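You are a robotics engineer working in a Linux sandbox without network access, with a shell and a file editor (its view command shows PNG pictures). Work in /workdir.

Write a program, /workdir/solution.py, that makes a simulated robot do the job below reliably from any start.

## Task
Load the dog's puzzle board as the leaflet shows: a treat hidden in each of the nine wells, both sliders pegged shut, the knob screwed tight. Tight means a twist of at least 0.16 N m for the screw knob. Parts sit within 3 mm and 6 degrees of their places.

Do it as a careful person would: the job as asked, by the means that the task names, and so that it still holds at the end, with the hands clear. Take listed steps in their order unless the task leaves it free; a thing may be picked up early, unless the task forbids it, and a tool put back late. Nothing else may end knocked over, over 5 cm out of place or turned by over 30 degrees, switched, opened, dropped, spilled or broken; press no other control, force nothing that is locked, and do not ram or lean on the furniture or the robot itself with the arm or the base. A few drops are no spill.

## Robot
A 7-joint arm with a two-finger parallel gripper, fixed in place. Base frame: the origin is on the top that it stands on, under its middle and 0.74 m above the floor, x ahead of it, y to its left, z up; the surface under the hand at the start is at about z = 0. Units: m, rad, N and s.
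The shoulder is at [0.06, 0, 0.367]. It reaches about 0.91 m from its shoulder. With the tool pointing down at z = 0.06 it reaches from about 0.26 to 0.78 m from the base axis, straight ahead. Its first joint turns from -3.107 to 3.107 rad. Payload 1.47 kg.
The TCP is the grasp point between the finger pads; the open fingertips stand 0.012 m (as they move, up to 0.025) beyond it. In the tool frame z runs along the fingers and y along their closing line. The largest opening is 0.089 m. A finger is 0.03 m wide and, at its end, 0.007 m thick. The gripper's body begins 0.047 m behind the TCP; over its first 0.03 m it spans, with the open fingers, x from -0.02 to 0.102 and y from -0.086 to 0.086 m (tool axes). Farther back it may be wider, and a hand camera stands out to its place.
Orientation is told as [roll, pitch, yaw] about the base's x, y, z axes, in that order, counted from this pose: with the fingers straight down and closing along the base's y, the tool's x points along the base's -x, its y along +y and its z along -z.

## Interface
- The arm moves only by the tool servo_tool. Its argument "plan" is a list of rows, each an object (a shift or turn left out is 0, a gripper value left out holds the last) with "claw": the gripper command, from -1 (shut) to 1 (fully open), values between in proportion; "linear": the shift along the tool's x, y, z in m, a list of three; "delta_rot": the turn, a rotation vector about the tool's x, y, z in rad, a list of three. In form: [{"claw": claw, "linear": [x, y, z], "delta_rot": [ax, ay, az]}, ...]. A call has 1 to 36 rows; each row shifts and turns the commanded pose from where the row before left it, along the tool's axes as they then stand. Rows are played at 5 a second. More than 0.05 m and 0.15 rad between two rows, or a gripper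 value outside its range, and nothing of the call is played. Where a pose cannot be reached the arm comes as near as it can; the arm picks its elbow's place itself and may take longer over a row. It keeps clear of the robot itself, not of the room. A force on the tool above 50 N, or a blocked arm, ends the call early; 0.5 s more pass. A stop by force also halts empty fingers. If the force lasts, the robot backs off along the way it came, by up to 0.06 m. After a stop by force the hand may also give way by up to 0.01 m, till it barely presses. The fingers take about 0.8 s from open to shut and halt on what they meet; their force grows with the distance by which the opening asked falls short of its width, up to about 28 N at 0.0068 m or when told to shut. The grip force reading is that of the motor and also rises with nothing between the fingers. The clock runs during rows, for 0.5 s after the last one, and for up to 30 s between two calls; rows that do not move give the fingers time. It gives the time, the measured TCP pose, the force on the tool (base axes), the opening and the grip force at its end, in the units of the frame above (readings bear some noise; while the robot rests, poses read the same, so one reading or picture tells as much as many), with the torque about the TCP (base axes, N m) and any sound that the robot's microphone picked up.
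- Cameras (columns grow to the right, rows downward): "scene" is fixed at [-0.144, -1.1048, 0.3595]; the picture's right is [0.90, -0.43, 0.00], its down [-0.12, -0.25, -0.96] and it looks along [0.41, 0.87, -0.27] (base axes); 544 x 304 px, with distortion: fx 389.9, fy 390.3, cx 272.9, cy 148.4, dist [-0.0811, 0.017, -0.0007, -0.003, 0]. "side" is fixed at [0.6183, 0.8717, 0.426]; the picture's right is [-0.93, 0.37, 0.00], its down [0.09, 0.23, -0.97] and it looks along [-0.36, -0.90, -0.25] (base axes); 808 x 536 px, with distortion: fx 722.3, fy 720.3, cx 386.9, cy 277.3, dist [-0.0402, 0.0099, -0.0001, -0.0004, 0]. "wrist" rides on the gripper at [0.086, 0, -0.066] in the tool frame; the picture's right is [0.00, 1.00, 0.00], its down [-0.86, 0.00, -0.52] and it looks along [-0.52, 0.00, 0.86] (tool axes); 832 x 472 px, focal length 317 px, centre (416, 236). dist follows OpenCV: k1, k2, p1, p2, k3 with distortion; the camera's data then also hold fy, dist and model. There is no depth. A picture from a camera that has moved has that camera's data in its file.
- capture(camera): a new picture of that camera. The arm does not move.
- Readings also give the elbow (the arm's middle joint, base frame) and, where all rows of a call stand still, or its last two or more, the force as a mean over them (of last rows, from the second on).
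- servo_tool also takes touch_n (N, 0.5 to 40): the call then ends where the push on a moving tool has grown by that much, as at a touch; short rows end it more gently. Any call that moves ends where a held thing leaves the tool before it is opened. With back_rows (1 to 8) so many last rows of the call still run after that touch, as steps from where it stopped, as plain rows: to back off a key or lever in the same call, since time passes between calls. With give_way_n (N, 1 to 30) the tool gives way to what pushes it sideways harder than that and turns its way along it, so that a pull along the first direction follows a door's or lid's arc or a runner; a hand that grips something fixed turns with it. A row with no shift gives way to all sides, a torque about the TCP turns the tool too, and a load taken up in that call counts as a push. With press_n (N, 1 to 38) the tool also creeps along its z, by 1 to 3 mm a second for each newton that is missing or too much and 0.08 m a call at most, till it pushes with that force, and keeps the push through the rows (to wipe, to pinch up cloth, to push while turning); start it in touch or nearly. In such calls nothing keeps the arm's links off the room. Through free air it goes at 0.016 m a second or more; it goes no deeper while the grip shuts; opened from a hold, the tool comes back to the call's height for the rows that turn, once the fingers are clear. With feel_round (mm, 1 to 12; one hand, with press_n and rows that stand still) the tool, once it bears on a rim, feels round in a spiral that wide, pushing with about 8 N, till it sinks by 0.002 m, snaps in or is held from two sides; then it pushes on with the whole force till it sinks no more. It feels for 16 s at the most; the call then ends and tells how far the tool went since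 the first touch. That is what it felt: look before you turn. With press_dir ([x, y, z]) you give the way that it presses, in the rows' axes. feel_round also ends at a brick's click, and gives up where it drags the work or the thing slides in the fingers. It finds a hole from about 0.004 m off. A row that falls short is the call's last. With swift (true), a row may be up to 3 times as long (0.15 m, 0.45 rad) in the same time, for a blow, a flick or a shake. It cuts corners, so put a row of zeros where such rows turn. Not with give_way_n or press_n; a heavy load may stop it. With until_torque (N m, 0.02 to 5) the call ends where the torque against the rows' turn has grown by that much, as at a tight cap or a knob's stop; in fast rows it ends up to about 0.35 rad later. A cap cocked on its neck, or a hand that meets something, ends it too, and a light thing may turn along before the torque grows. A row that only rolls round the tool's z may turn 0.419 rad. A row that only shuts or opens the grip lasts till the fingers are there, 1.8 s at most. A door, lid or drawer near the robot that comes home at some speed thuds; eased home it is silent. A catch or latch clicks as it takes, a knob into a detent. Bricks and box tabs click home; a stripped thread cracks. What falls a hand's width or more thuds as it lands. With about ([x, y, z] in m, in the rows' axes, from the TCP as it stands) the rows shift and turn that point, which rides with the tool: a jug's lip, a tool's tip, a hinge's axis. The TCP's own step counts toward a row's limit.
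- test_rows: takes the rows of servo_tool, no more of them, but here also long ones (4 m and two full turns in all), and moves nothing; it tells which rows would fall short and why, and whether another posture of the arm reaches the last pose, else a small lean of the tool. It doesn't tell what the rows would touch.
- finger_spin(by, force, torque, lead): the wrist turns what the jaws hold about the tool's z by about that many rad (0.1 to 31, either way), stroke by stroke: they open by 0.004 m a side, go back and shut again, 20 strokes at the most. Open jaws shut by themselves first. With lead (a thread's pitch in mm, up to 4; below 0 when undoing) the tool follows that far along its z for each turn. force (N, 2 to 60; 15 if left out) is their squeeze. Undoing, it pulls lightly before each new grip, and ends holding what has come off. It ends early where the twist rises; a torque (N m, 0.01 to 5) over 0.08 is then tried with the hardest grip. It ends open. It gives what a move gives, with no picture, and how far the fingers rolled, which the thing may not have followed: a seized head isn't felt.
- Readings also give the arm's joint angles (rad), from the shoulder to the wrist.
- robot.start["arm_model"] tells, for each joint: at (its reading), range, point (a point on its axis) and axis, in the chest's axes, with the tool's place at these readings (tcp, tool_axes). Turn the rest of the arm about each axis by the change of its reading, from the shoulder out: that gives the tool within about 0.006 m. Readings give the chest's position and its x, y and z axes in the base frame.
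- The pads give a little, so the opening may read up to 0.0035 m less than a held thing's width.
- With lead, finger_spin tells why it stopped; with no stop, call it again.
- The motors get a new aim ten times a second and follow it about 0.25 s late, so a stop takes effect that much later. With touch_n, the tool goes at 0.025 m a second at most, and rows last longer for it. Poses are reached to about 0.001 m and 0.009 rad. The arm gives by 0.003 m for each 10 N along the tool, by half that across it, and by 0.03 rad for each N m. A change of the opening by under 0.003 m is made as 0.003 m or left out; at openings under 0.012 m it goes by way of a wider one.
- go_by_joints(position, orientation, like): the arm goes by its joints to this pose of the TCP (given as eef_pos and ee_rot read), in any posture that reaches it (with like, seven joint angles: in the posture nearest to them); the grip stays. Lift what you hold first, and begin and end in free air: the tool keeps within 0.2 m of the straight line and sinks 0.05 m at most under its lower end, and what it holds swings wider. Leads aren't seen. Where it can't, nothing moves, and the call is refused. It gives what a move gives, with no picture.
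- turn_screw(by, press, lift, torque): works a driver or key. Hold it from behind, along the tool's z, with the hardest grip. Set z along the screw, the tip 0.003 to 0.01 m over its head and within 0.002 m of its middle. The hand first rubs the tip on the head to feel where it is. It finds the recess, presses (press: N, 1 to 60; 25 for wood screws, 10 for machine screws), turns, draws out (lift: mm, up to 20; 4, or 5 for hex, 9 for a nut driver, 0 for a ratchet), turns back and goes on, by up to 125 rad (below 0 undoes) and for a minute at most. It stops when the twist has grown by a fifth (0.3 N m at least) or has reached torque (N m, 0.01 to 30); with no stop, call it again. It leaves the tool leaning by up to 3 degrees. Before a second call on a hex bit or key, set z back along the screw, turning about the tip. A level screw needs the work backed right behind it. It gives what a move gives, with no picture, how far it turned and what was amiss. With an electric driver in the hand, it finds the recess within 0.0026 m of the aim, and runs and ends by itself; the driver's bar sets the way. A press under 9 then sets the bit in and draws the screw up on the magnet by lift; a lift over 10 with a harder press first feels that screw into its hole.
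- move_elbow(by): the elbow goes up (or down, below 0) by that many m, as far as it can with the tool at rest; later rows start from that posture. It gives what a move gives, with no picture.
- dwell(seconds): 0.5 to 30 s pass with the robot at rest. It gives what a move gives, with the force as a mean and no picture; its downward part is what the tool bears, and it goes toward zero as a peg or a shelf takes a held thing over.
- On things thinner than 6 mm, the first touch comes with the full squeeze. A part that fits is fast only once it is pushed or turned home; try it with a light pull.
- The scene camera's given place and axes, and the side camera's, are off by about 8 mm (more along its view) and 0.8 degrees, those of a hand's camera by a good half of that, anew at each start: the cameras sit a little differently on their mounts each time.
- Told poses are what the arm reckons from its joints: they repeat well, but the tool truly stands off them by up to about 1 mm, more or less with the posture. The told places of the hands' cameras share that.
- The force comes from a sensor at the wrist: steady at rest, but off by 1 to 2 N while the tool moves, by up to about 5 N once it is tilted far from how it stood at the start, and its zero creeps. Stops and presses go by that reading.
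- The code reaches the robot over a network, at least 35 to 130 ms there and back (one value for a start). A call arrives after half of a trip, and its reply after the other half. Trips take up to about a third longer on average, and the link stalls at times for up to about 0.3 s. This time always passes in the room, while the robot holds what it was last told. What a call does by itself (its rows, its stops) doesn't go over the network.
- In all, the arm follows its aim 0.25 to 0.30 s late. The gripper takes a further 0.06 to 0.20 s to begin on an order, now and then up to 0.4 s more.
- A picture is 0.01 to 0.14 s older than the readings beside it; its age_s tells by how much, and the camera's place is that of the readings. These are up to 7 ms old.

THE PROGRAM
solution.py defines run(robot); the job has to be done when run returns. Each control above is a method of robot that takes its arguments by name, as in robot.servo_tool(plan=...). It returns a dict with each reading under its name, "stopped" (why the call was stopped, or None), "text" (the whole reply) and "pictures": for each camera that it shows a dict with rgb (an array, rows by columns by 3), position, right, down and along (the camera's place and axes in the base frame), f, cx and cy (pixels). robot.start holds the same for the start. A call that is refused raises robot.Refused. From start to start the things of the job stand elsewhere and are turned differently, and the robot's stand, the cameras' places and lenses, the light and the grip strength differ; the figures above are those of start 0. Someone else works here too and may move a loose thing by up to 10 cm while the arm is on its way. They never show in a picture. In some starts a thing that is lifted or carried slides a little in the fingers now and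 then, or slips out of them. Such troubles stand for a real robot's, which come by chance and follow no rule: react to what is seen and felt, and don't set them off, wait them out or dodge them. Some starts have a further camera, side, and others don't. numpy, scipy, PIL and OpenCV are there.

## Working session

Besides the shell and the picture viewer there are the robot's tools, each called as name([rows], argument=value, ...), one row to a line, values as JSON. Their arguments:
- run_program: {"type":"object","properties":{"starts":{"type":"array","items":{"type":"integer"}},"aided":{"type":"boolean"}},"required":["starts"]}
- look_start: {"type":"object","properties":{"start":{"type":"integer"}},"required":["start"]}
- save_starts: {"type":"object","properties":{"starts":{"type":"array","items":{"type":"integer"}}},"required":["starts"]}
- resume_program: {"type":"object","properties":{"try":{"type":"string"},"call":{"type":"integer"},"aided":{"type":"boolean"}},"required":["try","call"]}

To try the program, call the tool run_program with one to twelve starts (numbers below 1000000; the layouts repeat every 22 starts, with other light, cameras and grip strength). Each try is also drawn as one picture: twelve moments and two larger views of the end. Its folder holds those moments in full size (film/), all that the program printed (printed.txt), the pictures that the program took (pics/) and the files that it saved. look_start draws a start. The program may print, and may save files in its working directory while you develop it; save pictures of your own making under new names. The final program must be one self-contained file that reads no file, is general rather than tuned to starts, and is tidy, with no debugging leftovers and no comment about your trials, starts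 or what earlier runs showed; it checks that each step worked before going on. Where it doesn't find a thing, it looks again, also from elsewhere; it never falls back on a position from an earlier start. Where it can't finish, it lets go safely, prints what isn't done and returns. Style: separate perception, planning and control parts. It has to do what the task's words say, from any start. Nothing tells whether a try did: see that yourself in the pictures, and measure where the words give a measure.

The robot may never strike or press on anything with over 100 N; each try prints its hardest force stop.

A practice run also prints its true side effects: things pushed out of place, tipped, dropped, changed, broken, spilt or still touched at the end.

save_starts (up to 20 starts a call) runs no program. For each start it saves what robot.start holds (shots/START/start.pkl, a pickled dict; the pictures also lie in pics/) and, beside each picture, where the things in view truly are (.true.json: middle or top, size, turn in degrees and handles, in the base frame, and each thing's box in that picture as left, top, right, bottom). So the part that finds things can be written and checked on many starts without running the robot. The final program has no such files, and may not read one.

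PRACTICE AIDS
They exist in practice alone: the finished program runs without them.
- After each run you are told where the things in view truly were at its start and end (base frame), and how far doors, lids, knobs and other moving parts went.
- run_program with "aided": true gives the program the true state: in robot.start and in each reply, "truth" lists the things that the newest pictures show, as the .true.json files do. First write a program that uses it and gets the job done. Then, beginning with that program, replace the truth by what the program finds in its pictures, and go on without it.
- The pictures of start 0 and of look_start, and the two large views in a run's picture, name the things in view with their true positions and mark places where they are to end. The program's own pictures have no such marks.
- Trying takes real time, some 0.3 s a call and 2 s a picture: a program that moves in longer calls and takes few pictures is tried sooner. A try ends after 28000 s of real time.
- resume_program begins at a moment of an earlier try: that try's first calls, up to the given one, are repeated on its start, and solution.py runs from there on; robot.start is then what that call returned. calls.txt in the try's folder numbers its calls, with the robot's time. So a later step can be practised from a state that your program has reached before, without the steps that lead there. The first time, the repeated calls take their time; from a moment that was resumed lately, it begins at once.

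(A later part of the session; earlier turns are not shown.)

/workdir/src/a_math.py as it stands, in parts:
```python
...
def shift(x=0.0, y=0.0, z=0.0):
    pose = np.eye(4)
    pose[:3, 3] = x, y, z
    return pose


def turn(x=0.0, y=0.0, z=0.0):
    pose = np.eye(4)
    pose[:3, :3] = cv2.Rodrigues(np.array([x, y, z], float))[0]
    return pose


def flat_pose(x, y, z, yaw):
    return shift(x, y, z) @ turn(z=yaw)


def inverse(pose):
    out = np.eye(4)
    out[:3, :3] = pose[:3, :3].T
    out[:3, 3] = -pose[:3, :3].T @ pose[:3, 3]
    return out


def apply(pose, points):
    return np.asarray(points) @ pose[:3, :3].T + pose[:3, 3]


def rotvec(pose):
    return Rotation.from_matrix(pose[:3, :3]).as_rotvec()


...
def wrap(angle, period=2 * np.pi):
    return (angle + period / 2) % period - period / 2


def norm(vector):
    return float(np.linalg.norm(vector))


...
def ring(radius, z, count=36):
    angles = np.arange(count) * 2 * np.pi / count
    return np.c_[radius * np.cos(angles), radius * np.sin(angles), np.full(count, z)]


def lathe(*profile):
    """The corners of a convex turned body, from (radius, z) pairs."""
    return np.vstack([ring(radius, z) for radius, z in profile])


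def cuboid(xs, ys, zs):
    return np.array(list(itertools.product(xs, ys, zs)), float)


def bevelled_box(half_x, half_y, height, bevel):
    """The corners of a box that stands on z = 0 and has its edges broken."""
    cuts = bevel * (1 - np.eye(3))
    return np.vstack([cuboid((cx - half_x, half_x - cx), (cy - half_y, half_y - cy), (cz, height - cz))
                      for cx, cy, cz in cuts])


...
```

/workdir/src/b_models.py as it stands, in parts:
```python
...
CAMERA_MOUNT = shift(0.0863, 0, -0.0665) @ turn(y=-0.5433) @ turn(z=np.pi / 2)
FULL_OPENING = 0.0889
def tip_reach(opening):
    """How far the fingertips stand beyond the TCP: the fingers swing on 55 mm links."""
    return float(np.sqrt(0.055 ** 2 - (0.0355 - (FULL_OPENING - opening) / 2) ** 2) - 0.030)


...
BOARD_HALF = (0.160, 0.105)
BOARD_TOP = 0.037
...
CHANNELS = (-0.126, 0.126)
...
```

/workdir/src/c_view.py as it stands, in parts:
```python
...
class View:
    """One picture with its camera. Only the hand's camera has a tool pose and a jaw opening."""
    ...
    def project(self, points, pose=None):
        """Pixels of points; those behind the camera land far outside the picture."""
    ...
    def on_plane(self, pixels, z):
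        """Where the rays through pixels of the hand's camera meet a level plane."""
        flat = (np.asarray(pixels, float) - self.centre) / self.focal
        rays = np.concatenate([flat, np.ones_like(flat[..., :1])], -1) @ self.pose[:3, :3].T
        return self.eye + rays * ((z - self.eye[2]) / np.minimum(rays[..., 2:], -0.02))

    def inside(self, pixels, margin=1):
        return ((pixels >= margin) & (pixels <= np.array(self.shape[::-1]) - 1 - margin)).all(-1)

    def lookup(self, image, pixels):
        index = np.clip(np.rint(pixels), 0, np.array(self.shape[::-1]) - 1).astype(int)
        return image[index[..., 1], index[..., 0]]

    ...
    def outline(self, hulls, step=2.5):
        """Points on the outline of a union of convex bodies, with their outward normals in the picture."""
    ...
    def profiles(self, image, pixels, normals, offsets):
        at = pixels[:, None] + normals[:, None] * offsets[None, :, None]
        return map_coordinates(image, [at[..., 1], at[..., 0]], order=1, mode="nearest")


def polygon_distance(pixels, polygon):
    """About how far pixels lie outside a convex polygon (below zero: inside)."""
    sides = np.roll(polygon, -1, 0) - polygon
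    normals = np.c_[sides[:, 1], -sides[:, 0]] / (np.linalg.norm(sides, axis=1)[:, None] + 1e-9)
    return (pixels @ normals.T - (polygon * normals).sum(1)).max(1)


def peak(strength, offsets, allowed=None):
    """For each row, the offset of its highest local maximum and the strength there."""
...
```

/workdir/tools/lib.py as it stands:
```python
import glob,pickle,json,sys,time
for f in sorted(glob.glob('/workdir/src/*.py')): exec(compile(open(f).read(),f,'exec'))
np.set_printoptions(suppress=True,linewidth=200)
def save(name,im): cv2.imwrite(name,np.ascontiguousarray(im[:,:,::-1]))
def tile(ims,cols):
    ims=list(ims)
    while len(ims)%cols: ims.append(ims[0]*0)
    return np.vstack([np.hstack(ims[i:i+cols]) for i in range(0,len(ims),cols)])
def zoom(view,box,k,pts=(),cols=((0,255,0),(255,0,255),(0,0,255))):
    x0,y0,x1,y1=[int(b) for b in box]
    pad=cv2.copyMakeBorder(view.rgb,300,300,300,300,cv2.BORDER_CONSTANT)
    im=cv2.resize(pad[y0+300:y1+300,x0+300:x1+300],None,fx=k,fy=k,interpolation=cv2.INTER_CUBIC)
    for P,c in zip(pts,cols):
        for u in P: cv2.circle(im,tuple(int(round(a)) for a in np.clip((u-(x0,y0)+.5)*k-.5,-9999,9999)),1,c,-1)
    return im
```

View /tmp/a.png

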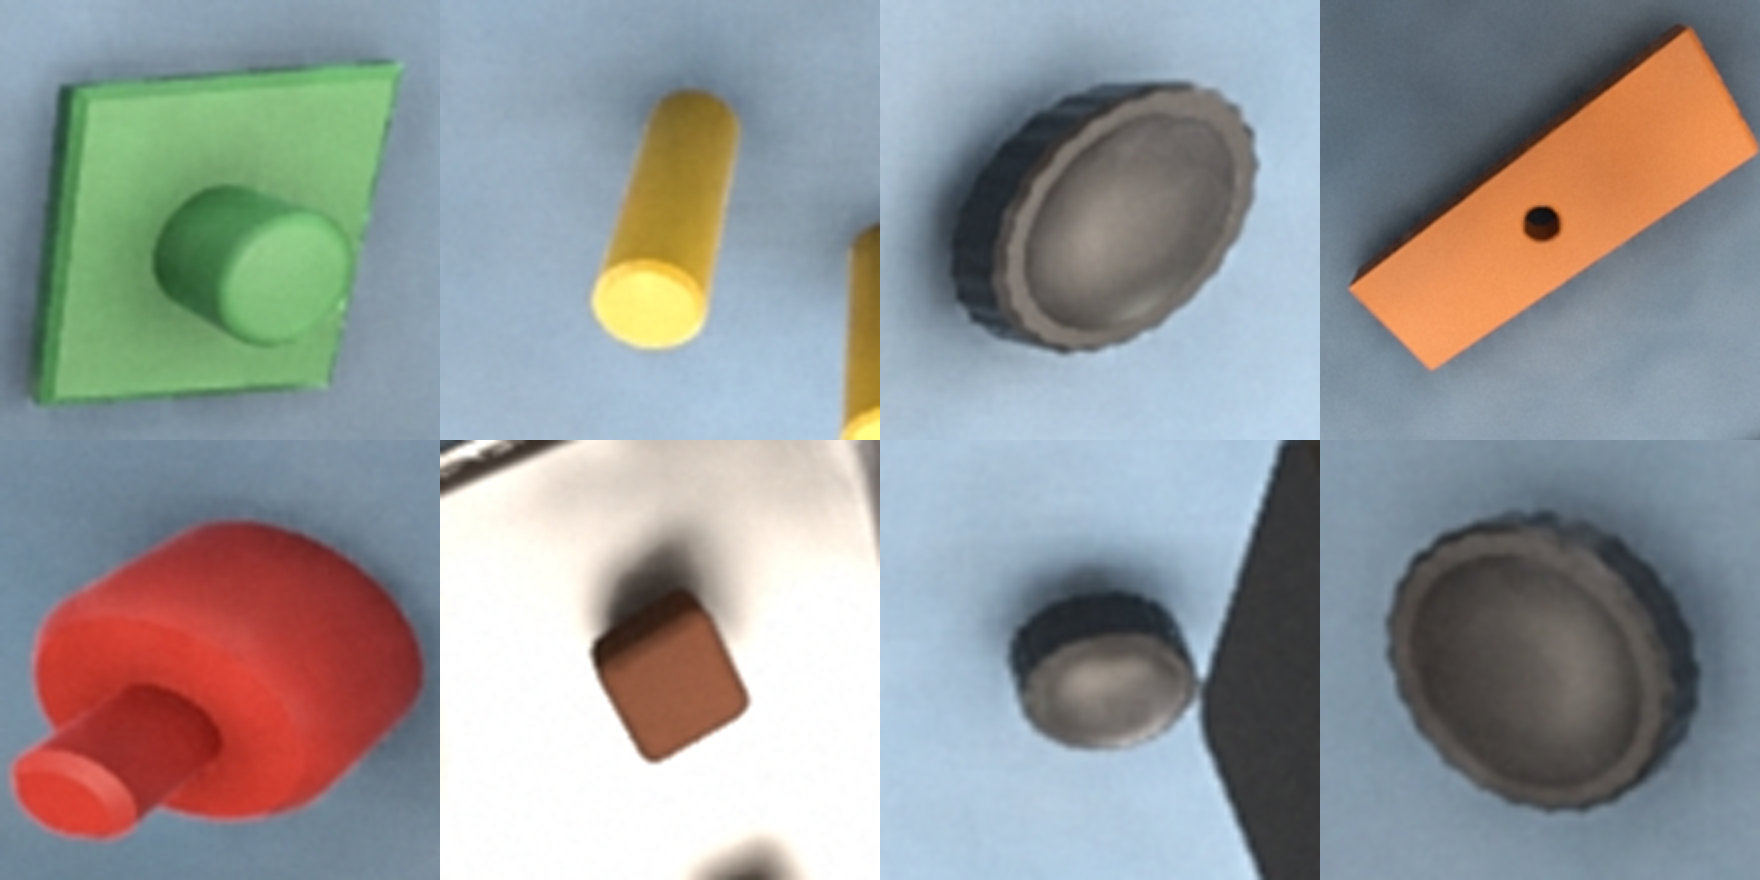

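```bash
cd /workdir; cat > tools/m6.py <<'E'
exec(open('tools/lib.py').read())
from scipy.optimize import least_squares
log=pickle.load(open('runs/005_start1/log.pkl','rb'));b,fix=pickle.load(open('/tmp/cal5.pkl','rb'))
V=[View(p,r['opening'],fix) for t,r,p in log]
def sq(h,z): return cuboid((-h,h),(-h,h),(z,))
M={
'slider':(dict(h=.0205,t=.008,b=.0012,r=.0085,H=.031,c=.001),lambda p:[bevelled_box(p['h'],p['h'],p['t'],p['b']),lathe((p['r'],p['t']),(p['r'],p['H']-p['c']),(p['r']-p['c'],p['H']))],[(.2,-.245,-1.5),(.178,-.141,-1.55)],range(12,19)),
'peg':(dict(r=.008,H=.05,c=.001,c0=.001),lambda p:[lathe((p['r']-p['c0'],0),(p['r'],p['c0']),(p['r'],p['H']-p['c']),(p['r']-p['c'],p['H']))],[(.1707,-.3301,0)],[12,14,15,16,17,20]),
'knob':(dict(r=.016,H=.014,c=.001,c0=.001),lambda p:[lathe((p['r']-p['c0'],0),(p['r'],p['c0']),(p['r'],p['H']-p['c']),(p['r']-p['c'],p['H']))],[(.2968,-.3953,0)],[12,14,15,16,17]),
'bar':(dict(l=.055,w=.018,t=.008,b=.001),lambda p:[bevelled_box(p['l'],p['w'],p['t'],p['b'])],[(.4378,.3201,None)],[6,8,9,10,11]),
'cup':(dict(r=.022,c0=.001,h1=.024,r2=.018,h2=.03,s=.008,H=.048,c=.001),lambda p:[lathe((p['r']-p['c0'],0),(p['r'],p['c0']),(p['r'],p['h1']),(p['r2'],p['h2'])),lathe((p['s'],p['h2']),(p['s'],p['H']-p['c']),(p['s']-p['c'],p['H']))],[(.392,-.166,0),(.345,-.259,0),(.452,-.348,0)],[12,13,14,15,16]),
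'block':(dict(l=.0305,w=.0175,t=.026,b=.001),lambda p:[bevelled_box(p['l'],p['w'],p['t'],p['b'])],[(.287,-.17,-1.763),(.277,-.265,-1.309)],[12,13,14]),
'treat':(dict(l=.008,t=.016,b=.001,z=.004),lambda p:[bevelled_box(p['l'],p['l'],p['t'],p['b'])+(0,0,p['z'])],[(.275,.287,-1.588),(.239,.341,-1.571),(.203,.395,-1.955),(.184,.305,-1.763),(.293,.377,-1.78)],[6,7,8]),
}
ims=[]
for name,(P,fn,inst,vi) in M.items():
    inst=[list(i) for i in inst];vs=[V[i] for i in vi]
    def meas(P,inst,reach):
        out=[]
        for k,q in enumerate(inst):
            T=flat_pose(q[0],q[1],0,q[2])
            for v in vs:
                if (T[:3,3]-v.eye)@v.pose[:3,2]<.05: continue
                X,n=v.outline([apply(T,h) for h in fn(P)],2);u=v.project(X)
                ok=v.inside(u,8)&~v.lookup(v.fingers,u)
                if ok.mean()<.6: continue
                u,n=u[ok],n[ok];off=np.arange(-reach-1,reach+1.1,.5)
                pr=np.stack([v.profiles(v.smooth[...,c],u,n,off) for c in range(3)],-1)
                d=pr[:,2:]-pr[:,:-2]
                g=np.linalg.norm(d,axis=-1) if name in('knob','treat') else np.linalg.norm(d-.7*d.mean(-1,keepdims=True),axis=-1)
                o,s=peak(g,off[1:-1]);ok=s>3
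                out.append((k,v,(u+n*o[:,None])[ok],s[ok]))
        return out
    if name in('bar','slider'):
        best=max(np.arange(0,np.pi,.03),key=lambda a:sum(m[3].sum() for m in meas(P,[inst[0][:2]+[a]],2)));inst[0][2]=best
    keys=list(P)
    for reach,free in((7,0),(5,1),(3,1),(2,1),(2,1)):
        ms=meas(P,inst,reach)
        def res(x):
            p=dict(zip(keys,x[:len(keys)])) if free else P;I=x[len(keys):].reshape(-1,3);r=[]
            for k,v,u,s in ms:
                T=flat_pose(I[k,0],I[k,1],0,I[k,2]);D=[]
                for h in fn(p):
                    q=v.project(apply(T,h));q=q[cv2.convexHull(q.astype(np.float32),returnPoints=False)[:,0]];D.append(polygon_distance(u,q))
                r.append(np.min(D,0))
            return np.r_[np.concatenate(r),(x-x0)*100]
        x0=np.r_[[P[k] for k in keys],np.ravel(inst)]
        r=least_squares(res,x0,loss='cauchy',f_scale=reach/4,diff_step=None,x_scale=1e-3,max_nfev=12)
        if free:P=dict(zip(keys,r.x))
        inst=r.x[len(keys):].reshape(-1,3).tolist()
    print(name,{k:round(float(v)*1e3,2) for k,v in P.items()},'med',np.median(abs(r.fun)).round(2),len(ms),np.round(inst,4).tolist())
    k,v,u,s=ms[len(ms)//2];c=u.mean(0).astype(int);R=110 if name=='bar' else 55
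    T=flat_pose(inst[k][0],inst[k][1],0,inst[k][2])
    ims.append(zoom(v,(c[0]-R,c[1]-R,c[0]+R,c[1]+R),165/R,[v.project(v.outline([apply(T,h) for h in fn(P)],3)[0])]))
    if name=='bar':
        v=V[10];T=flat_pose(inst[0][0],inst[0][1],0,inst[0][2]);c=v.project(apply(T,[0,0,P['t']])).astype(int)
        ims.append(zoom(v,(c[0]-15,c[1]-15,c[0]+15,c[1]+15),11,[v.project(apply(T,ring(.0045,P['t'])))]))
save('/tmp/a.png',tile(ims,4))
E
python3 tools/m6.py
```

```text
slider {'h': 20.4, 't': 8.48, 'b': 0.91, 'r': 7.78, 'H': 31.12, 'c': 1.33} med 0.22 14 [[0.2025, -0.2436, 2.5072], [0.1779, -0.1409, -1.5556]]
peg {'r': 7.73, 'H': 49.8, 'c': 0.47, 'c0': 1.48} med 0.23 6 [[0.1747, -0.3304, -0.002]]
knob {'r': 14.09, 'H': 14.84, 'c': -0.83, 'c0': -0.05} med 0.36 5 [[0.2986, -0.3936, 0.004]]
bar {'l': 54.92, 'w': 16.75, 't': 13.17, 'b': 1.69} med 0.14 4 [[0.4375, 0.3198, 1.3568]]
cup {'r': 21.82, 'c0': 1.87, 'h1': 24.04, 'r2': 18.99, 'h2': 28.22, 's': 7.84, 'H': 48.66, 'c': 2.33} med 0.15 12 [[0.392, -0.1654, 0.002], [0.345, -0.2582, 0.0033], [0.4512, -0.348, 0.0018]]
block {'l': 30.49, 'w': 17.42, 't': 26.48, 'b': 1.2} med 0.19 6 [[0.2869, -0.1696, -1.7578], [0.2763, -0.265, -1.3016]]
treat {'l': 7.74, 't': 15.96, 'b': 1.65, 'z': 3.83} med 0.17 15 [[0.2746, 0.2875, -1.6039], [0.2385, 0.3417, -1.5813], [0.2024, 0.396, -1.9577], [0.1843, 0.3057, -1.7619], [0.2926, 0.3777, -1.782]]
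```

View /tmp/a.png

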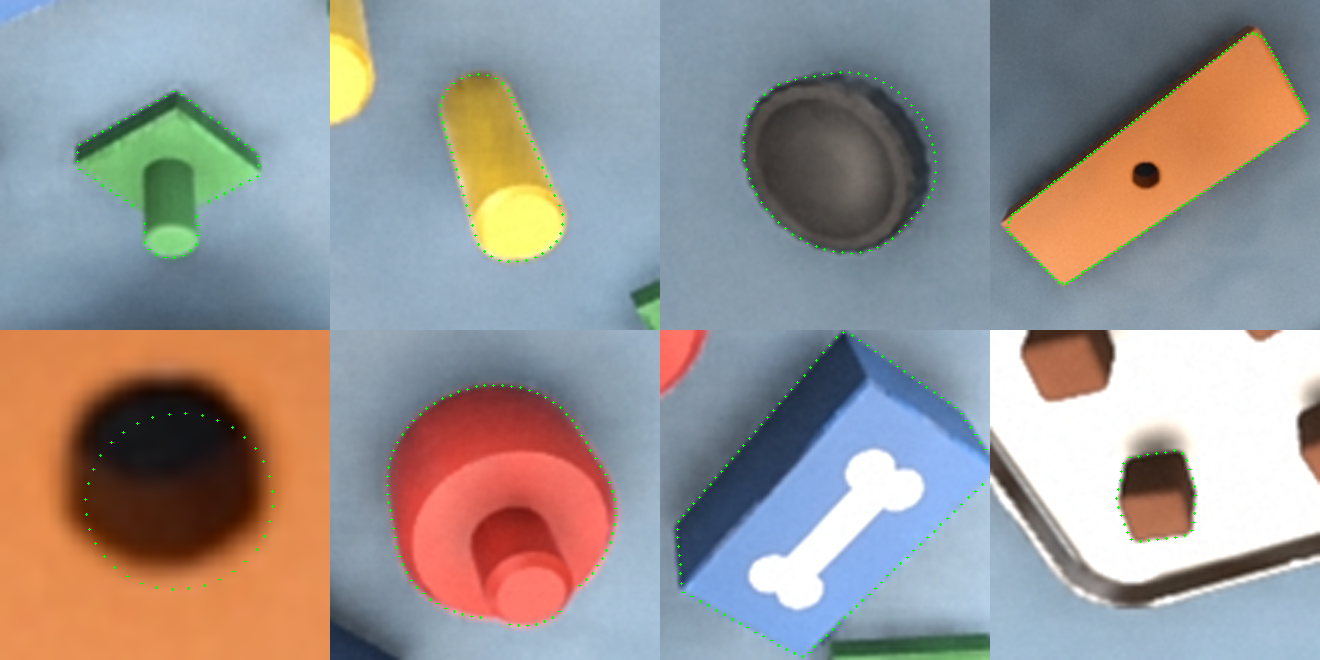

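```bash
cd /workdir; cat >> src/b_models.py <<'E'
CHANNEL_FLOOR, POCKET_FLOOR, CUP_FLOOR = 0.027, 0.029, 0.026
RAIL_TOP = 0.0398
POST = (0.0, -0.004)
POST_TOP = 0.062

LEAFLET_HALF_WIDTH, LEAFLET_LENGTH, LEAFLET_LEAN = 0.215, 0.300, 0.555


@dataclass
class Prism:
    """An obstacle: a box along its pose's z axis, its upright edges rounded by corner."""
    pose: np.ndarray
    half_x: float
    half_y: float
    bottom: float
    top: float
    corner: float = 0.0

    def distance(self, points):
        local = (points - self.pose[:3, 3]) @ self.pose[:3, :3]
        dx = np.abs(local[..., 0]) - self.half_x + self.corner
        dy = np.abs(local[..., 1]) - self.half_y + self.corner
        side = np.hypot(np.maximum(dx, 0), np.maximum(dy, 0)) + np.minimum(np.maximum(dx, dy), 0) - self.corner
        dz = np.maximum(self.bottom - local[..., 2], local[..., 2] - self.top)
        return np.hypot(np.maximum(side, 0), np.maximum(dz, 0)) + np.minimum(np.maximum(side, dz), 0)

    def at(self, pose):
        return Prism(pose @ self.pose, self.half_x, self.half_y, self.bottom, self.top, self.corner)

    def corners(self):
        if self.corner:
            return apply(self.pose, lathe((self.half_x, self.bottom), (self.half_x, self.top)))
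        return apply(self.pose, cuboid((-self.half_x, self.half_x), (-self.half_y, self.half_y), (self.bottom, self.top)))


def cylinder(radius, bottom, top, x=0.0, y=0.0):
    return Prism(shift(x, y), radius, radius, bottom, top, radius)


SHOULDER = np.array([0.06, 0.0, 0.367])
TABLE = Prism(np.eye(4), 3.0, 3.0, -1.0, 0.0)
ROBOT_PLATE = Prism(shift(0.0, 0.0), 0.15, 0.15, 0.07, 0.10)
ROBOT_FOOT = cylinder(0.125, 0.0, 0.07)
ROBOT_COLUMN = cylinder(0.065, 0.10, 0.30, *SHOULDER[:2])
BOARD_BODY = [Prism(np.eye(4), *BOARD_HALF, 0.0, BOARD_TOP), cylinder(0.004, BOARD_TOP, POST_TOP, *POST)] + [
    Prism(shift(x + side * 0.022, 0.032), 0.006, 0.026, BOARD_TOP, RAIL_TOP) for x in CHANNELS for side in (-1, 1)]
LEAFLET_BODY = Prism(turn(x=-LEAFLET_LEAN) @ shift(y=0.04), LEAFLET_HALF_WIDTH + 0.008, 0.046, -0.01, LEAFLET_LENGTH + 0.008)
E
cat > tools/m7.py <<'E'
exec(open('tools/lib.py').read())
log=pickle.load(open('runs/005_start1/log.pkl','rb'));b,fix=pickle.load(open('/tmp/cal5.pkl','rb'))
V=[View(p,r['opening'],fix) for t,r,p in log]
ims=[]
for v in V[:2]:
    pts=[v.project(v.outline([o.corners()],4)[0]) for o in(ROBOT_PLATE,ROBOT_FOOT)]
    L=flat_pose(.449,-.051,0,-np.pi/2)@turn(x=-LEAFLET_LEAN)
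    pts.append(v.project(v.outline([apply(L,cuboid((-.215,.215),(0,.001),(0,.3)))],4)[0]))
    im=zoom(v,(0,0,832,472),1,pts);ims.append(np.clip(im.astype(float)**.7*255**.3,0,255).astype(np.uint8))
save('/tmp/a.png',tile(ims,2))
print({tuple(pickle.load(open(f'shots/{s}/start.pkl','rb'))['chest position']) for s in range(22)})
E
python3 tools/m7.py
```

```text
{(-0.0, 0.0001, 0.367), (0.0001, 0.0001, 0.3668), (0.0001, -0.0, 0.3669), (-0.0001, -0.0, 0.3671), (0.0003, -0.0002, 0.3671), (0.0001, -0.0001, 0.367), (0.0, -0.0002, 0.3669), (0.0001, -0.0, 0.3668), (-0.0, -0.0001, 0.3671), (0.0002, -0.0001, 0.3672), (-0.0001, -0.0001, 0.3671), (0.0001, -0.0002, 0.367), (0.0, -0.0001, 0.367), (-0.0, 0.0001, 0.3672), (0.0002, 0.0, 0.367), (0.0001, -0.0, 0.3671), (0.0, -0.0, 0.3669), (-0.0001, 0.0002, 0.367), (-0.0002, 0.0002, 0.3669), (0.0001, 0.0, 0.367), (-0.0001, -0.0001, 0.3669), (-0.0001, -0.0002, 0.367)}
```

View /tmp/a.png

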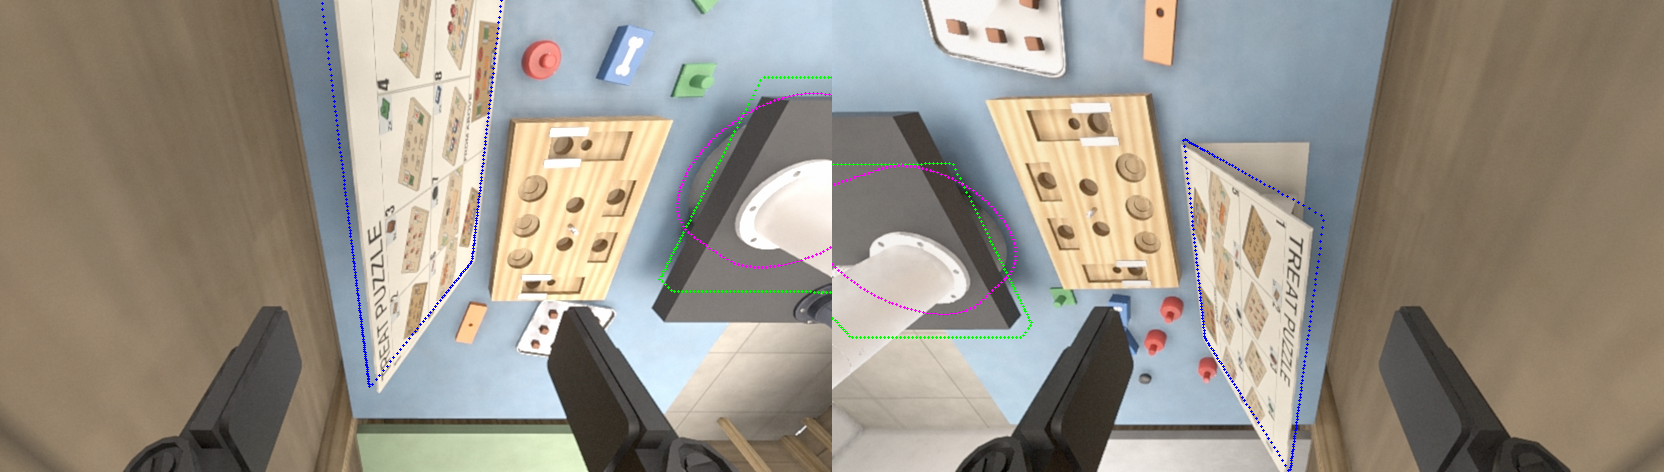

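```bash
cd /workdir; cat > tools/m7.py <<'E'
exec(open('tools/lib.py').read())
log=pickle.load(open('runs/005_start1/log.pkl','rb'));b,fix=pickle.load(open('/tmp/cal5.pkl','rb'))
V=[View(p,r['opening'],fix) for t,r,p in log]
def tri(*obs):
    A=np.zeros((3,3));B=np.zeros(3)
    for i,u in obs:
        v=V[i];d=v.on_plane(u,0)-v.eye;d/=norm(d);P=np.eye(3)-np.outer(d,d);A+=P;B+=P@v.eye
    return np.linalg.solve(A,B).round(4)
print(tri((0,(790,98)),(1,(177,328))),tri((0,(665,322)),(1,(61,113))),tri((0,(762,99)),(1,(187,313))),tri((0,(654,306)),(1,(85,113))))
print(tri((0,(379,391)),(1,(480,229)),(2,(524,355.6))),tri((0,(473,263)),(1,(353,141)),(2,(493,145))),V[1].on_plane((476,143),0))
print('wall',V[0].on_plane([(275,0),(355,417)],0))
E
python3 tools/m7.py
```

```text
[ 0.1342 -0.1311  0.0979] [0.134  0.2184 0.0979] [ 0.1344 -0.1259  0.0675] [0.1325 0.2133 0.0663]
[0.5959 0.1589 0.2647] [0.4492 0.1628 0.0067] [0.63691316 0.15708344 0.        ]
wall [[ 0.72667319 -0.22871678  0.        ]
 [ 0.71779504  0.68653774  0.        ]]
```

```bash
cd /workdir; python3 - <<'E'
s=open('src/b_models.py').read()
s=s.replace('0.215, 0.300, 0.555','0.210, 0.302, 0.52')
s=s.replace('Prism(shift(0.0, 0.0), 0.15, 0.15, 0.07, 0.10)','Prism(shift(-0.02, 0.045), 0.155, 0.176, 0.066, 0.099)')
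s=s.replace('cylinder(0.125, 0.0, 0.07)','cylinder(0.12, 0.0, 0.07)')
open('src/b_models.py','w').write(s)
E
cat > src/g_plan.py <<'E'


# =============================================================================
# Planning: reach, clearance, viewpoints and routes
# =============================================================================

MAX_SWIVEL = 2.5
HEADINGS = np.arange(24) * np.pi / 12


def hand_pose(position, heading, lean=0.0, roll=0.0):
    """The tool pointing down with its camera toward heading; a lean above zero swings the fingers that way."""
    return shift(*position) @ turn(z=heading) @ turn(x=np.pi + roll) @ turn(y=lean)


def hand_angles(pose):
    """The heading, lean and roll of hand_pose."""
    heading, roll, lean = Rotation.from_matrix(np.diag([1, -1, -1]) @ pose[:3, :3]).as_euler("ZXY")
    return -heading, lean, roll


def polar(position):
    """Distance and direction of a place from the arm's first axis."""
    dx, dy = position[0] - SHOULDER[0], position[1] - SHOULDER[1]
    return float(np.hypot(dx, dy)), float(np.arctan2(dy, dx))


def from_polar(radius, azimuth, z):
    return np.array([SHOULDER[0] + radius * np.cos(azimuth), SHOULDER[1] + radius * np.sin(azimuth), z])


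def swivel(pose):
    """How far the last joint is turned from the middle of its range, where the camera faces the robot."""
    return wrap(hand_angles(pose)[0] - polar(pose[:3, 3])[1])


def raised(pose, by):
    return shift(z=by) @ pose


def unit(vectors):
    return vectors / (np.linalg.norm(vectors, axis=-1, keepdims=True) + 1e-9)


def arm_chain(poses):
    """The wrist's two points and the elbow for each tool pose, with the elbow up."""
    axis = poses[:, :3, 2]
    flange = poses[:, :3, 3] - 0.2467 * axis
    outward = unit((flange - SHOULDER) * (1, 1, 0))
    wrist = flange - 0.076 * unit(outward - axis * (outward * axis).sum(1, keepdims=True))
    span = np.linalg.norm(wrist - SHOULDER, axis=1, keepdims=True)
    along = np.clip((0.298 ** 2 - 0.351 ** 2 + span ** 2) / (2 * span), -0.298, 0.298)
    toward = unit(wrist - SHOULDER)
    elbow = SHOULDER + toward * along + np.cross(toward, np.cross(UP, outward)) * np.sqrt(0.298 ** 2 - along ** 2)
    return flange, wrist, elbow


def reach_strain(poses):
    """0 where the arm stands easily, rising to 1 where it is about fully folded or stretched."""
    span = np.linalg.norm(arm_chain(poses)[1] - SHOULDER, axis=1)
    return np.maximum(0, np.maximum((0.150 - span) / 0.047, (span - 0.612) / 0.032))


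def hand_balls(opening):
    """The hand as balls (x, y, z, radius) in the tool frame; the fingers' corners are bare points."""
    inner, tip = opening / 2, tip_reach(opening)
    balls = [(0.09, 0, -0.074, 0.025), (0.06, 0, -0.105, 0.014), (-0.043, 0, -0.105, 0.029),
             (0, 0, -0.068, 0.025), (0, 0, -0.15, 0.047), (0, 0, -0.2, 0.05)]
    for s in (-1, 1):
        for x in np.linspace(-0.015, 0.015, 5):
            balls += [(x, s * (inner + y), tip - z, 0) for y, z in ((0, 0), (0.007, 0), (0.0105, 0.014), (0.0105, 0.026))]
        balls += [(x, s * (inner + 0.011), tip - 0.044, 0.013) for x in (-0.008, 0.008)]
        balls += [(0, s * (inner + 0.028), tip - 0.074, 0.018), (0, s * 0.035, -0.068, 0.025),
                  (0, s * 0.022, -0.105, 0.04)]
    return np.array(balls, float)


def clearances(poses, balls, obstacles):
    """For each obstacle and tool pose, the gap to the nearest part of the hand, its load or the forearm."""
    flange, wrist, elbow = arm_chain(poses)
    links = np.stack([flange, wrist] + [wrist + (elbow - wrist) * s for s in (0.2, 0.4, 0.6, 0.8, 1)], axis=1)
    hand = balls[:, :3] @ poses[:, :3, :3].transpose(0, 2, 1) + poses[:, None, :3, 3]
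    gaps = []
    for obstacle in obstacles:
        nearest = (obstacle.distance(hand) - balls[:, 3]).min(1)
        if obstacle.top > 0.15 and obstacle is not ROBOT_COLUMN:
            nearest = np.minimum(nearest, obstacle.distance(links).min(1) - 0.06)
        gaps.append(nearest)
    return np.array(gaps)


def near(obstacles, poses, within=0.2):
    """Leaves out the low obstacles that are far from all these tool poses."""
    return [o for o in obstacles if o.top > 0.09 or o.distance(poses[:, :3, 3]).min() < within]


def pose_cost(poses, balls, obstacles, least_gap):
    """How awkward each tool pose is; infinite where it is out of reach or too near to something."""
    gaps = clearances(poses, balls, near(obstacles, poses))
    strain = reach_strain(poses)
    turned = np.abs([swivel(p) for p in poses])
    cost = 3 * np.exp(-np.maximum(gaps, 0) / 0.005).sum(0) + 2 * strain + 0.15 * turned ** 2
    return np.where((gaps.min(0) > least_gap) & (strain < 1) & (turned < MAX_SWIVEL), cost, np.inf)


def viewpoints(target, distance, obstacles, current, opening=FULL_OPENING, wish=None):
    """Tool poses whose camera is aimed at the target, the best first. wish adds a cost to each pose."""
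    poses, costs = [], []
    for heading, lean in itertools.product(HEADINGS, (-0.3, -0.15, 0.0, 0.2, 0.4, 0.55)):
        pose = hand_pose((0, 0, 0), heading, lean)
        pose = shift(*(target - apply(pose @ CAMERA_MOUNT, (0, 0, distance)))) @ pose
        poses.append(pose)
        costs.append(1.5 * (0.55 - lean) ** 2 + (wish(pose) if wish else 0.3 * abs(swivel(pose) - swivel(current))))
    costs = costs + pose_cost(np.array(poses), hand_balls(opening), obstacles, 0.02)
    return [poses[i] for i in np.argsort(costs) if np.isfinite(costs[i])]


def straight(start, goal, step=0.04, spin=0.12):
    """Poses along a straight line, one for each row, with a gentle start and stop."""
    way, change = goal[:3, 3] - start[:3, 3], rotvec(inverse(start) @ goal)
    return [shift(*(way * s)) @ start @ turn(*(change * s)) for s in shares(max(norm(way) / step, norm(change) / spin))]


def shares(rows):
    count = max(1, int(np.ceil(rows)))
    if rows < 0.4:
        return np.ones(1)
    return np.r_[(np.arange(count) + 0.5) / count, 1.0]


def sweep(start, goal, bow, timing):
    """Poses from start to goal. bow 0 is a straight line, 1 an arc about the robot, more a wider one."""
    (r0, a0), (r1, a1) = polar(start[:3, 3]), polar(goal[:3, 3])
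    first, last = (np.r_[swivel(p), hand_angles(p)[1:]] for p in (start, goal))

    def at(s):
        line = start[:3, 3] + (goal[:3, 3] - start[:3, 3]) * s
        arc = from_polar(r0 + (r1 - r0) * s + 0.3 * max(bow - 1, 0) * s * (1 - s), a0 + (a1 - a0) * s, line[2])
        position = arc if bow else line
        turned, lean, roll = first + (last - first) * np.clip((s - timing[0]) / (timing[1] - timing[0]), 0, 1)
        return hand_pose(position, polar(position)[1] + turned, lean, roll)

    fine = np.linspace(0, 1, 17)
    probes = [at(s) for s in fine]
    steps = [inverse(a) @ b for a, b in zip(probes, probes[1:])]
    effort = np.r_[0, np.cumsum([max(norm(d[:3, 3]) / 0.042, norm(rotvec(d)) / 0.13, 1e-6) for d in steps])]
    return [at(s) for s in np.interp(shares(effort[-1]) * effort[-1], effort, fine)]


def routes(start, goal, balls, obstacles):
    """Clear ways between two tool poses as lists of row poses, low and short ones first."""
    ends = np.array([start, goal])
    margin = np.minimum(0.012, clearances(ends, balls, obstacles).min(1) - 0.0015)
    strain = max(0.3, reach_strain(ends).max() + 0.1)
    low, high = sorted((start[2, 3], goal[2, 3]))
    heights = [low] + [h for h in high + np.array([0, 0.02, 0.04, 0.07, 0.11, 0.17, 0.25]) if h < max(high + 0.01, 0.46)]
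    for allowed, height in itertools.product((strain, 1.0), heights):
        a, b = (raised(p, max(0, height - p[2, 3])) for p in ends)
        for bow, timing in itertools.product((0, 1, 2), ((0, 1), (0, 0.4), (0.6, 1))):
            way = (straight(start, a) if height > start[2, 3] else []) + sweep(a, b, bow, timing)
            way += straight(b, goal) if height > goal[2, 3] else []
            poses = np.array([start] + way)
            poses = np.concatenate([poses, (poses[1:] + poses[:-1]) / 2])
            if reach_strain(poses).max() <= allowed and (clearances(poses, balls, obstacles).min(1) > margin).all():
                yield way
E
cat > solution.py <<'E'
exec(open('/workdir/tools/lib.py').read())
R0=turn(y=np.pi)
def tool(r):
    T=np.eye(4);T[:3,:3]=Rotation.from_euler('xyz',r['ee_rot']).as_matrix();T=T@R0;T[:3,3]=r['eef_pos'];return T
def rows(at,poses):
    out=[]
    for p in poses:
        d=inverse(at)@p;out.append({'linear':d[:3,3].tolist(),'delta_rot':rotvec(d).tolist()});at=p
    return out
def run(robot):
    r=robot.start
    def err(goal,tag):
        T=tool(r);c=robot.capture(camera='wrist')['pictures']['wrist'];C=View(c,.08).tool
        print(tag,'read',((T-goal)[:3,3]*1e3).round(1),(rotvec(T@inverse(goal))*1e3).round(1),'cam',((C-goal)[:3,3]*1e3).round(1),(rotvec(C@inverse(goal))*1e3).round(1),r['joint angles'],r['clock'],r['stopped'])
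    def go(goal):
        nonlocal r
        way=sweep(tool(r),goal,1,(0,1))
        while way:
            r=robot.servo_tool(plan=rows(tool(r),way[:36]));way=way[36:]
        err(goal,'go')
    go(raised(tool(r),.08));go(hand_pose((.35,-.05,.38),0,0.3))
    for goal in(hand_pose((.33,0,.13),0.4),hand_pose((.19,.03,.1),.2,-.4),hand_pose((.25,.07,.09),1.9)):
        go(goal)
        for i in range(2): r=robot.servo_tool(plan=[{}]);err(goal,' zero')
        for i in range(2): r=robot.servo_tool(plan=rows(tool(r),[goal]));err(goal,' corr')
        for d in(.0003,.0003,.0003,-.0005,-.0005):
            r=robot.servo_tool(plan=[{'linear':[d,0,0]}]);goal=goal@shift(d);err(goal,' step')
E
```

```text
(no output)
```

run_program(starts=[20], aided=true)

```text
start 20: the program ran to its end; ended at 44 s after 64 calls; force stops 0; side effects: none; picture: runs/006_start20/film.png
truly, at the start (base frame, m): puzzle board middle [0.248, 0.07, 0.031], turned -89.0 degrees; liver treat middle [0.197, 0.415, 0.012], turned -115.0 degrees; liver treat middle [0.186, 0.37, 0.012], turned -98.0 degrees; liver treat middle [0.175, 0.325, 0.012], turned -104.0 degrees; liver treat middle [0.242, 0.404, 0.012], turned -110.0 degrees; liver treat middle [0.231, 0.359, 0.012], turned -93.0 degrees; liver treat middle [0.22, 0.314, 0.012], turned -99.0 degrees; liver treat middle [0.287, 0.392, 0.012], turned -105.0 degrees; liver treat middle [0.276, 0.348, 0.012], turned -111.0 degrees; liver treat middle [0.264, 0.303, 0.012], turned -94.0 degrees; cover cup middle [0.345, -0.187, 0.024], turned -22.0 degrees; cover cup middle [0.355, -0.26, 0.024], turned 0.0 degrees; cover cup middle [0.351, -0.362, 0.024], turned -4.0 degrees; bone block middle [0.283, -0.15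, 0.013], turned -88.0 degrees; bone block middle [0.263, -0.257, 0.013], turned -90.0 degrees; slider lid middle [0.122, -0.187, 0.016], turned -84.0 degrees
truly, at the end (base frame, m): puzzle board middle [0.278, 0.065, 0.031], turned -89.0 degrees; liver treat middle [0.197, 0.415, 0.012], turned -115.0 degrees; liver treat middle [0.186, 0.37, 0.012], turned -98.0 degrees; liver treat middle [0.175, 0.325, 0.012], turned -104.0 degrees; liver treat middle [0.242, 0.404, 0.012], turned -110.0 degrees; liver treat middle [0.231, 0.359, 0.012], turned -93.0 degrees; liver treat middle [0.22, 0.314, 0.012], turned -99.0 degrees; liver treat middle [0.287, 0.392, 0.012], turned -105.0 degrees; liver treat middle [0.276, 0.348, 0.012], turned -111.0 degrees; liver treat middle [0.264, 0.303, 0.012], turned -94.0 degrees; cover cup middle [0.345, -0.187, 0.024], turned -22.0 degrees; cover cup middle [0.355, -0.26, 0.024], turned 0.0 degrees; cover cup middle [0.351, -0.362, 0.024], turned -4.0 degrees; bone block middle [0.283, -0.15, 0.013], turned -88.0 degrees; bone block middle [0.263, -0.257, 0.013], turned -90.0 degrees; slider lid middle [0.122, -0.187, 0.016], turned -84.0 degrees
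0.012, 3.072, 0.0, 0.684, 0.012] 23.1 None
 corr read [0.1 0.4 0.5] [-1.8 -0.4 -3.6] cam [-0.7  0.2  0.4] [-2.2  0.4 -3. ] [0.23, -0.213, -0.012, 3.072, 0.007, 0.684, 0.016] 24.1 None
 corr read [-0.1 -0.8 -0.7] [-1.1  0.8 -4. ] cam [-0.8 -0.9 -0.7] [-2.   0.8 -3.4] [0.227, -0.206, -0.014, 3.072, 0.003, 0.677, 0.014] 25.2 None
 step read [-0.3 -0.8 -0.6] [-1.1  0.8 -4. ] cam [-0.9 -0.9 -0.5] [-1.9  0.5 -3.2] [0.227, -0.208, -0.014, 3.072, 0.003, 0.677, 0.014] 26.3 None
 step read [ 0.4 -0.9 -0.5] [-1.1  0.8 -4. ] cam [-0.2 -1.1 -0.4] [-2.2  0.5 -3.2] [0.227, -0.202, -0.014, 3.068, 0.003, 0.677, 0.014] 27.4 None
 step read [-0.  -1.  -0.3] [-1.1  0.8 -4. ] cam [-0.5 -1.1 -0.2] [-2.2  0.4 -3. ] [0.227, -0.202, -0.014, 3.068, 0.003, 0.677, 0.014] 28.4 None
 step read [ 0.4 -0.9 -0.5] [-1.1  0.8 -4. ] cam [-0.  -1.1 -0.5] [-2.2  0.4 -3. ] [0.227, -0.202, -0.014, 3.068, 0.003, 0.677, 0.014] 29.5 None
 step read [-0.  -0.5 -0.8] [-1.8 -0.4 -1.6] cam [-0.5 -0.9 -0.8] [-2.1  0.2 -2.9] [0.227, -0.206, -0.014, 3.072, 0.003, 0.677, 0.014] 30.5 None
go read [ 0.1 -0.1  0.2] [ 0.6 -1.9  2.6] cam [-0.6 -0.2  0.3] [-0.3 -2.2  2. ] [0.723, -0.182, -0.614, 3.145, -0.634, 0.176, -1.162] 34.4 None
 zero read [-0.1 -0.1  0.3] [ 0.6 -1.9  0.6] cam [-0.6 -0.2  0.3] [-0.4 -2.3  1.3] [0.721, -0.182, -0.613, 3.145, -0.634, 0.176, -1.161] 35.4 None
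 zero read [ 0.  -0.1  0.2] [ 0.6 -1.9  0.6] cam [-0.6 -0.2  0.3] [-0.4 -2.3  1.3] [0.721, -0.182, -0.613, 3.145, -0.634, 0.176, -1.161] 36.5 None
 corr read [ 0.  -0.1  0.2] [1.2 5.7 0.6] cam [-0.6 -0.3  0.3] [1.  6.8 1.3] [0.744, -0.183, -0.63, 3.142, -0.602, 0.187, -1.185] 37.5 None
 corr read [ 0.  -0.1  0.2] [ 0.6 -1.9  0.6] cam [-0.7 -0.3  0.5] [-0.5 -2.4  1.1] [0.719, -0.182, -0.613, 3.145, -0.634, 0.176, -1.159] 38.6 None
 step read [0.1 0.6 0.2] [ 0.6 -1.9  2.6] cam [-0.4  0.4  0.3] [-0.4 -2.5  1.4] [0.726, -0.18, -0.611, 3.145, -0.628, 0.175, -1.157] 39.6 None
 step read [0.2 0.2 0.2] [ 0.6 -1.9  0.6] cam [-0.4  0.1  0.3] [-0.3 -2.3  1. ] [0.726, -0.18, -0.611, 3.145, -0.628, 0.175, -1.159] 40.7 None
 step read [ 0.3 -0.1  0.2] [ 0.6 -1.9  0.6] cam [-0.3 -0.2  0.3] [-0.3 -2.4  1.1] [0.726, -0.18, -0.611, 3.145, -0.628, 0.175, -1.159] 41.7 None
 step read [0.1 0.4 0.2] [ 0.6 -1.9  0.6] cam [-0.4  0.3  0.3] [-0.3 -2.4  1.1] [0.726, -0.18, -0.611, 3.145, -0.628, 0.175, -1.159] 42.8 None
 step read [-0.2 -0.2  0.2] [ 0.6 -1.9  0.6] cam [-0.5 -0.3  0.5] [ 0.1 -2.2  0.7] [0.719, -0.18, -0.613, 3.145, -0.634, 0.175, -1.161] 43.9 None
```

```bash
cd /workdir; head -22 $(ls -d runs/* | tail -1)/printed.txt
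```

```text
go read [-0.3  0.4  0.2] [ 2. -2.  0.] cam [-0.8  0.1  0.1] [ 0.1 -1.2 -0.7] [1.004, -0.454, -0.415, 2.152, -0.18, 1.408, -2.489] 1.3 None
go read [ 0.8 -0.5 -0.3] [-1.9  3.  -2.2] cam [ 0.3 -1.  -0.5] [-2.   4.1 -3.1] [-0.045, -0.92, -0.127, 2.688, -0.073, 1.077, -0.11] 7.3 None
go read [-0.8  0.3  0. ] [ 0.8 -1.8 -0.4] cam [-1.1 -0.   0.2] [ 0.7 -3.3 -0.2] [0.147, -0.209, -0.173, 2.96, -0.093, 0.387, -0.337] 9.8 None
 zero read [-0.4  0.2  0.1] [ 1.6 -3.7 -0.4] cam [-0.9 -0.3  0.2] [ 1.  -3.8 -0.9] [0.147, -0.208, -0.173, 2.96, -0.091, 0.386, -0.339] 10.8 None
 zero read [-0.4  0.2  0.1] [ 1.6 -3.7 -0.4] cam [-0.9 -0.3  0.2] [ 1.  -3.7 -0.9] [0.147, -0.208, -0.173, 2.96, -0.091, 0.386, -0.339] 11.9 None
 corr read [ 0.6 -0.1  0.2] [ 1.6 -3.7 -0.4] cam [ 0.3 -0.3  0.4] [ 1.3 -3.8 -0.6] [0.147, -0.204, -0.175, 2.957, -0.089, 0.384, -0.34] 12.9 None
 corr read [-0.3  0.1  0.2] [ 1.6  3.9 -0.4] cam [-0.9 -0.1  0.2] [ 2.2  5.2 -0.9] [0.148, -0.204, -0.176, 2.951, -0.086, 0.396, -0.344] 13.9 None
 step read [-0.6 -0.1  0.2] [ 1.6  3.9 -0.4] cam [-1.1 -0.2  0.3] [ 2.2  5.2 -0.9] [0.148, -0.204, -0.176, 2.951, -0.086, 0.396, -0.344] 15.0 None
 step read [-0.9 -0.2  0.2] [ 1.6  3.9 -0.4] cam [-1.4 -0.3  0.3] [ 2.2  5.2 -0.9] [0.148, -0.204, -0.176, 2.951, -0.086, 0.396, -0.344] 16.1 None
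 step read [-0.2 -0.4  0.1] [ 3.4  4.7 -0.4] cam [-0.6 -0.6  0.3] [ 2.6  5.5 -0.9] [0.15, -0.199, -0.176, 2.948, -0.084, 0.396, -0.346] 17.1 None
 step read [-0.8 -0.2  0. ] [ 1.6  3.9 -0.4] cam [-0.9 -0.5  0.2] [ 2.   4.7 -0.8] [0.148, -0.202, -0.175, 2.951, -0.086, 0.396, -0.344] 18.1 None
 step read [-0.4  0.   0. ] [ 1.6  3.9 -0.4] cam [-0.4 -0.3  0.2] [ 2.   4.8 -0.8] [0.148, -0.202, -0.176, 2.951, -0.086, 0.396, -0.344] 19.1 None
go read [-1.  -0.7  0.1] [-2.9  0.4  5.8] cam [-1.  -0.8  0.3] [-2.9  0.2  5.5] [0.229, -0.215, -0.01, 3.074, 0.0, 0.682, 0.014] 21.0 None
 zero read [-0.2 -0.5  0.4] [-2.   0.6  5.4] cam [-0.7 -0.8  0.4] [-2.5  0.3  5.6] [0.229, -0.213, -0.012, 3.072, 0.0, 0.684, 0.012] 22.1 None
 zero read [-0.2 -0.5  0.4] [-2.   0.6  5.4] cam [-0.7 -0.8  0.4] [-2.4  0.3  5.6] [0.229, -0.215, -0.012, 3.072, 0.0, 0.684, 0.012] 23.1 None
 corr read [0.1 0.4 0.5] [-1.8 -0.4 -3.6] cam [-0.7  0.2  0.4] [-2.2  0.4 -3. ] [0.23, -0.213, -0.012, 3.072, 0.007, 0.684, 0.016] 24.1 None
 corr read [-0.1 -0.8 -0.7] [-1.1  0.8 -4. ] cam [-0.8 -0.9 -0.7] [-2.   0.8 -3.4] [0.227, -0.206, -0.014, 3.072, 0.003, 0.677, 0.014] 25.2 None
 step read [-0.3 -0.8 -0.6] [-1.1  0.8 -4. ] cam [-0.9 -0.9 -0.5] [-1.9  0.5 -3.2] [0.227, -0.208, -0.014, 3.072, 0.003, 0.677, 0.014] 26.3 None
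 step read [ 0.4 -0.9 -0.5] [-1.1  0.8 -4. ] cam [-0.2 -1.1 -0.4] [-2.2  0.5 -3.2] [0.227, -0.202, -0.014, 3.068, 0.003, 0.677, 0.014] 27.4 None
 step read [-0.  -1.  -0.3] [-1.1  0.8 -4. ] cam [-0.5 -1.1 -0.2] [-2.2  0.4 -3. ] [0.227, -0.202, -0.014, 3.068, 0.003, 0.677, 0.014] 28.4 None
 step read [ 0.4 -0.9 -0.5] [-1.1  0.8 -4. ] cam [-0.  -1.1 -0.5] [-2.2  0.4 -3. ] [0.227, -0.202, -0.014, 3.068, 0.003, 0.677, 0.014] 29.5 None
 step read [-0.  -0.5 -0.8] [-1.8 -0.4 -1.6] cam [-0.5 -0.9 -0.8] [-2.1  0.2 -2.9] [0.227, -0.206, -0.014, 3.072, 0.003, 0.677, 0.014] 30.5 None
```

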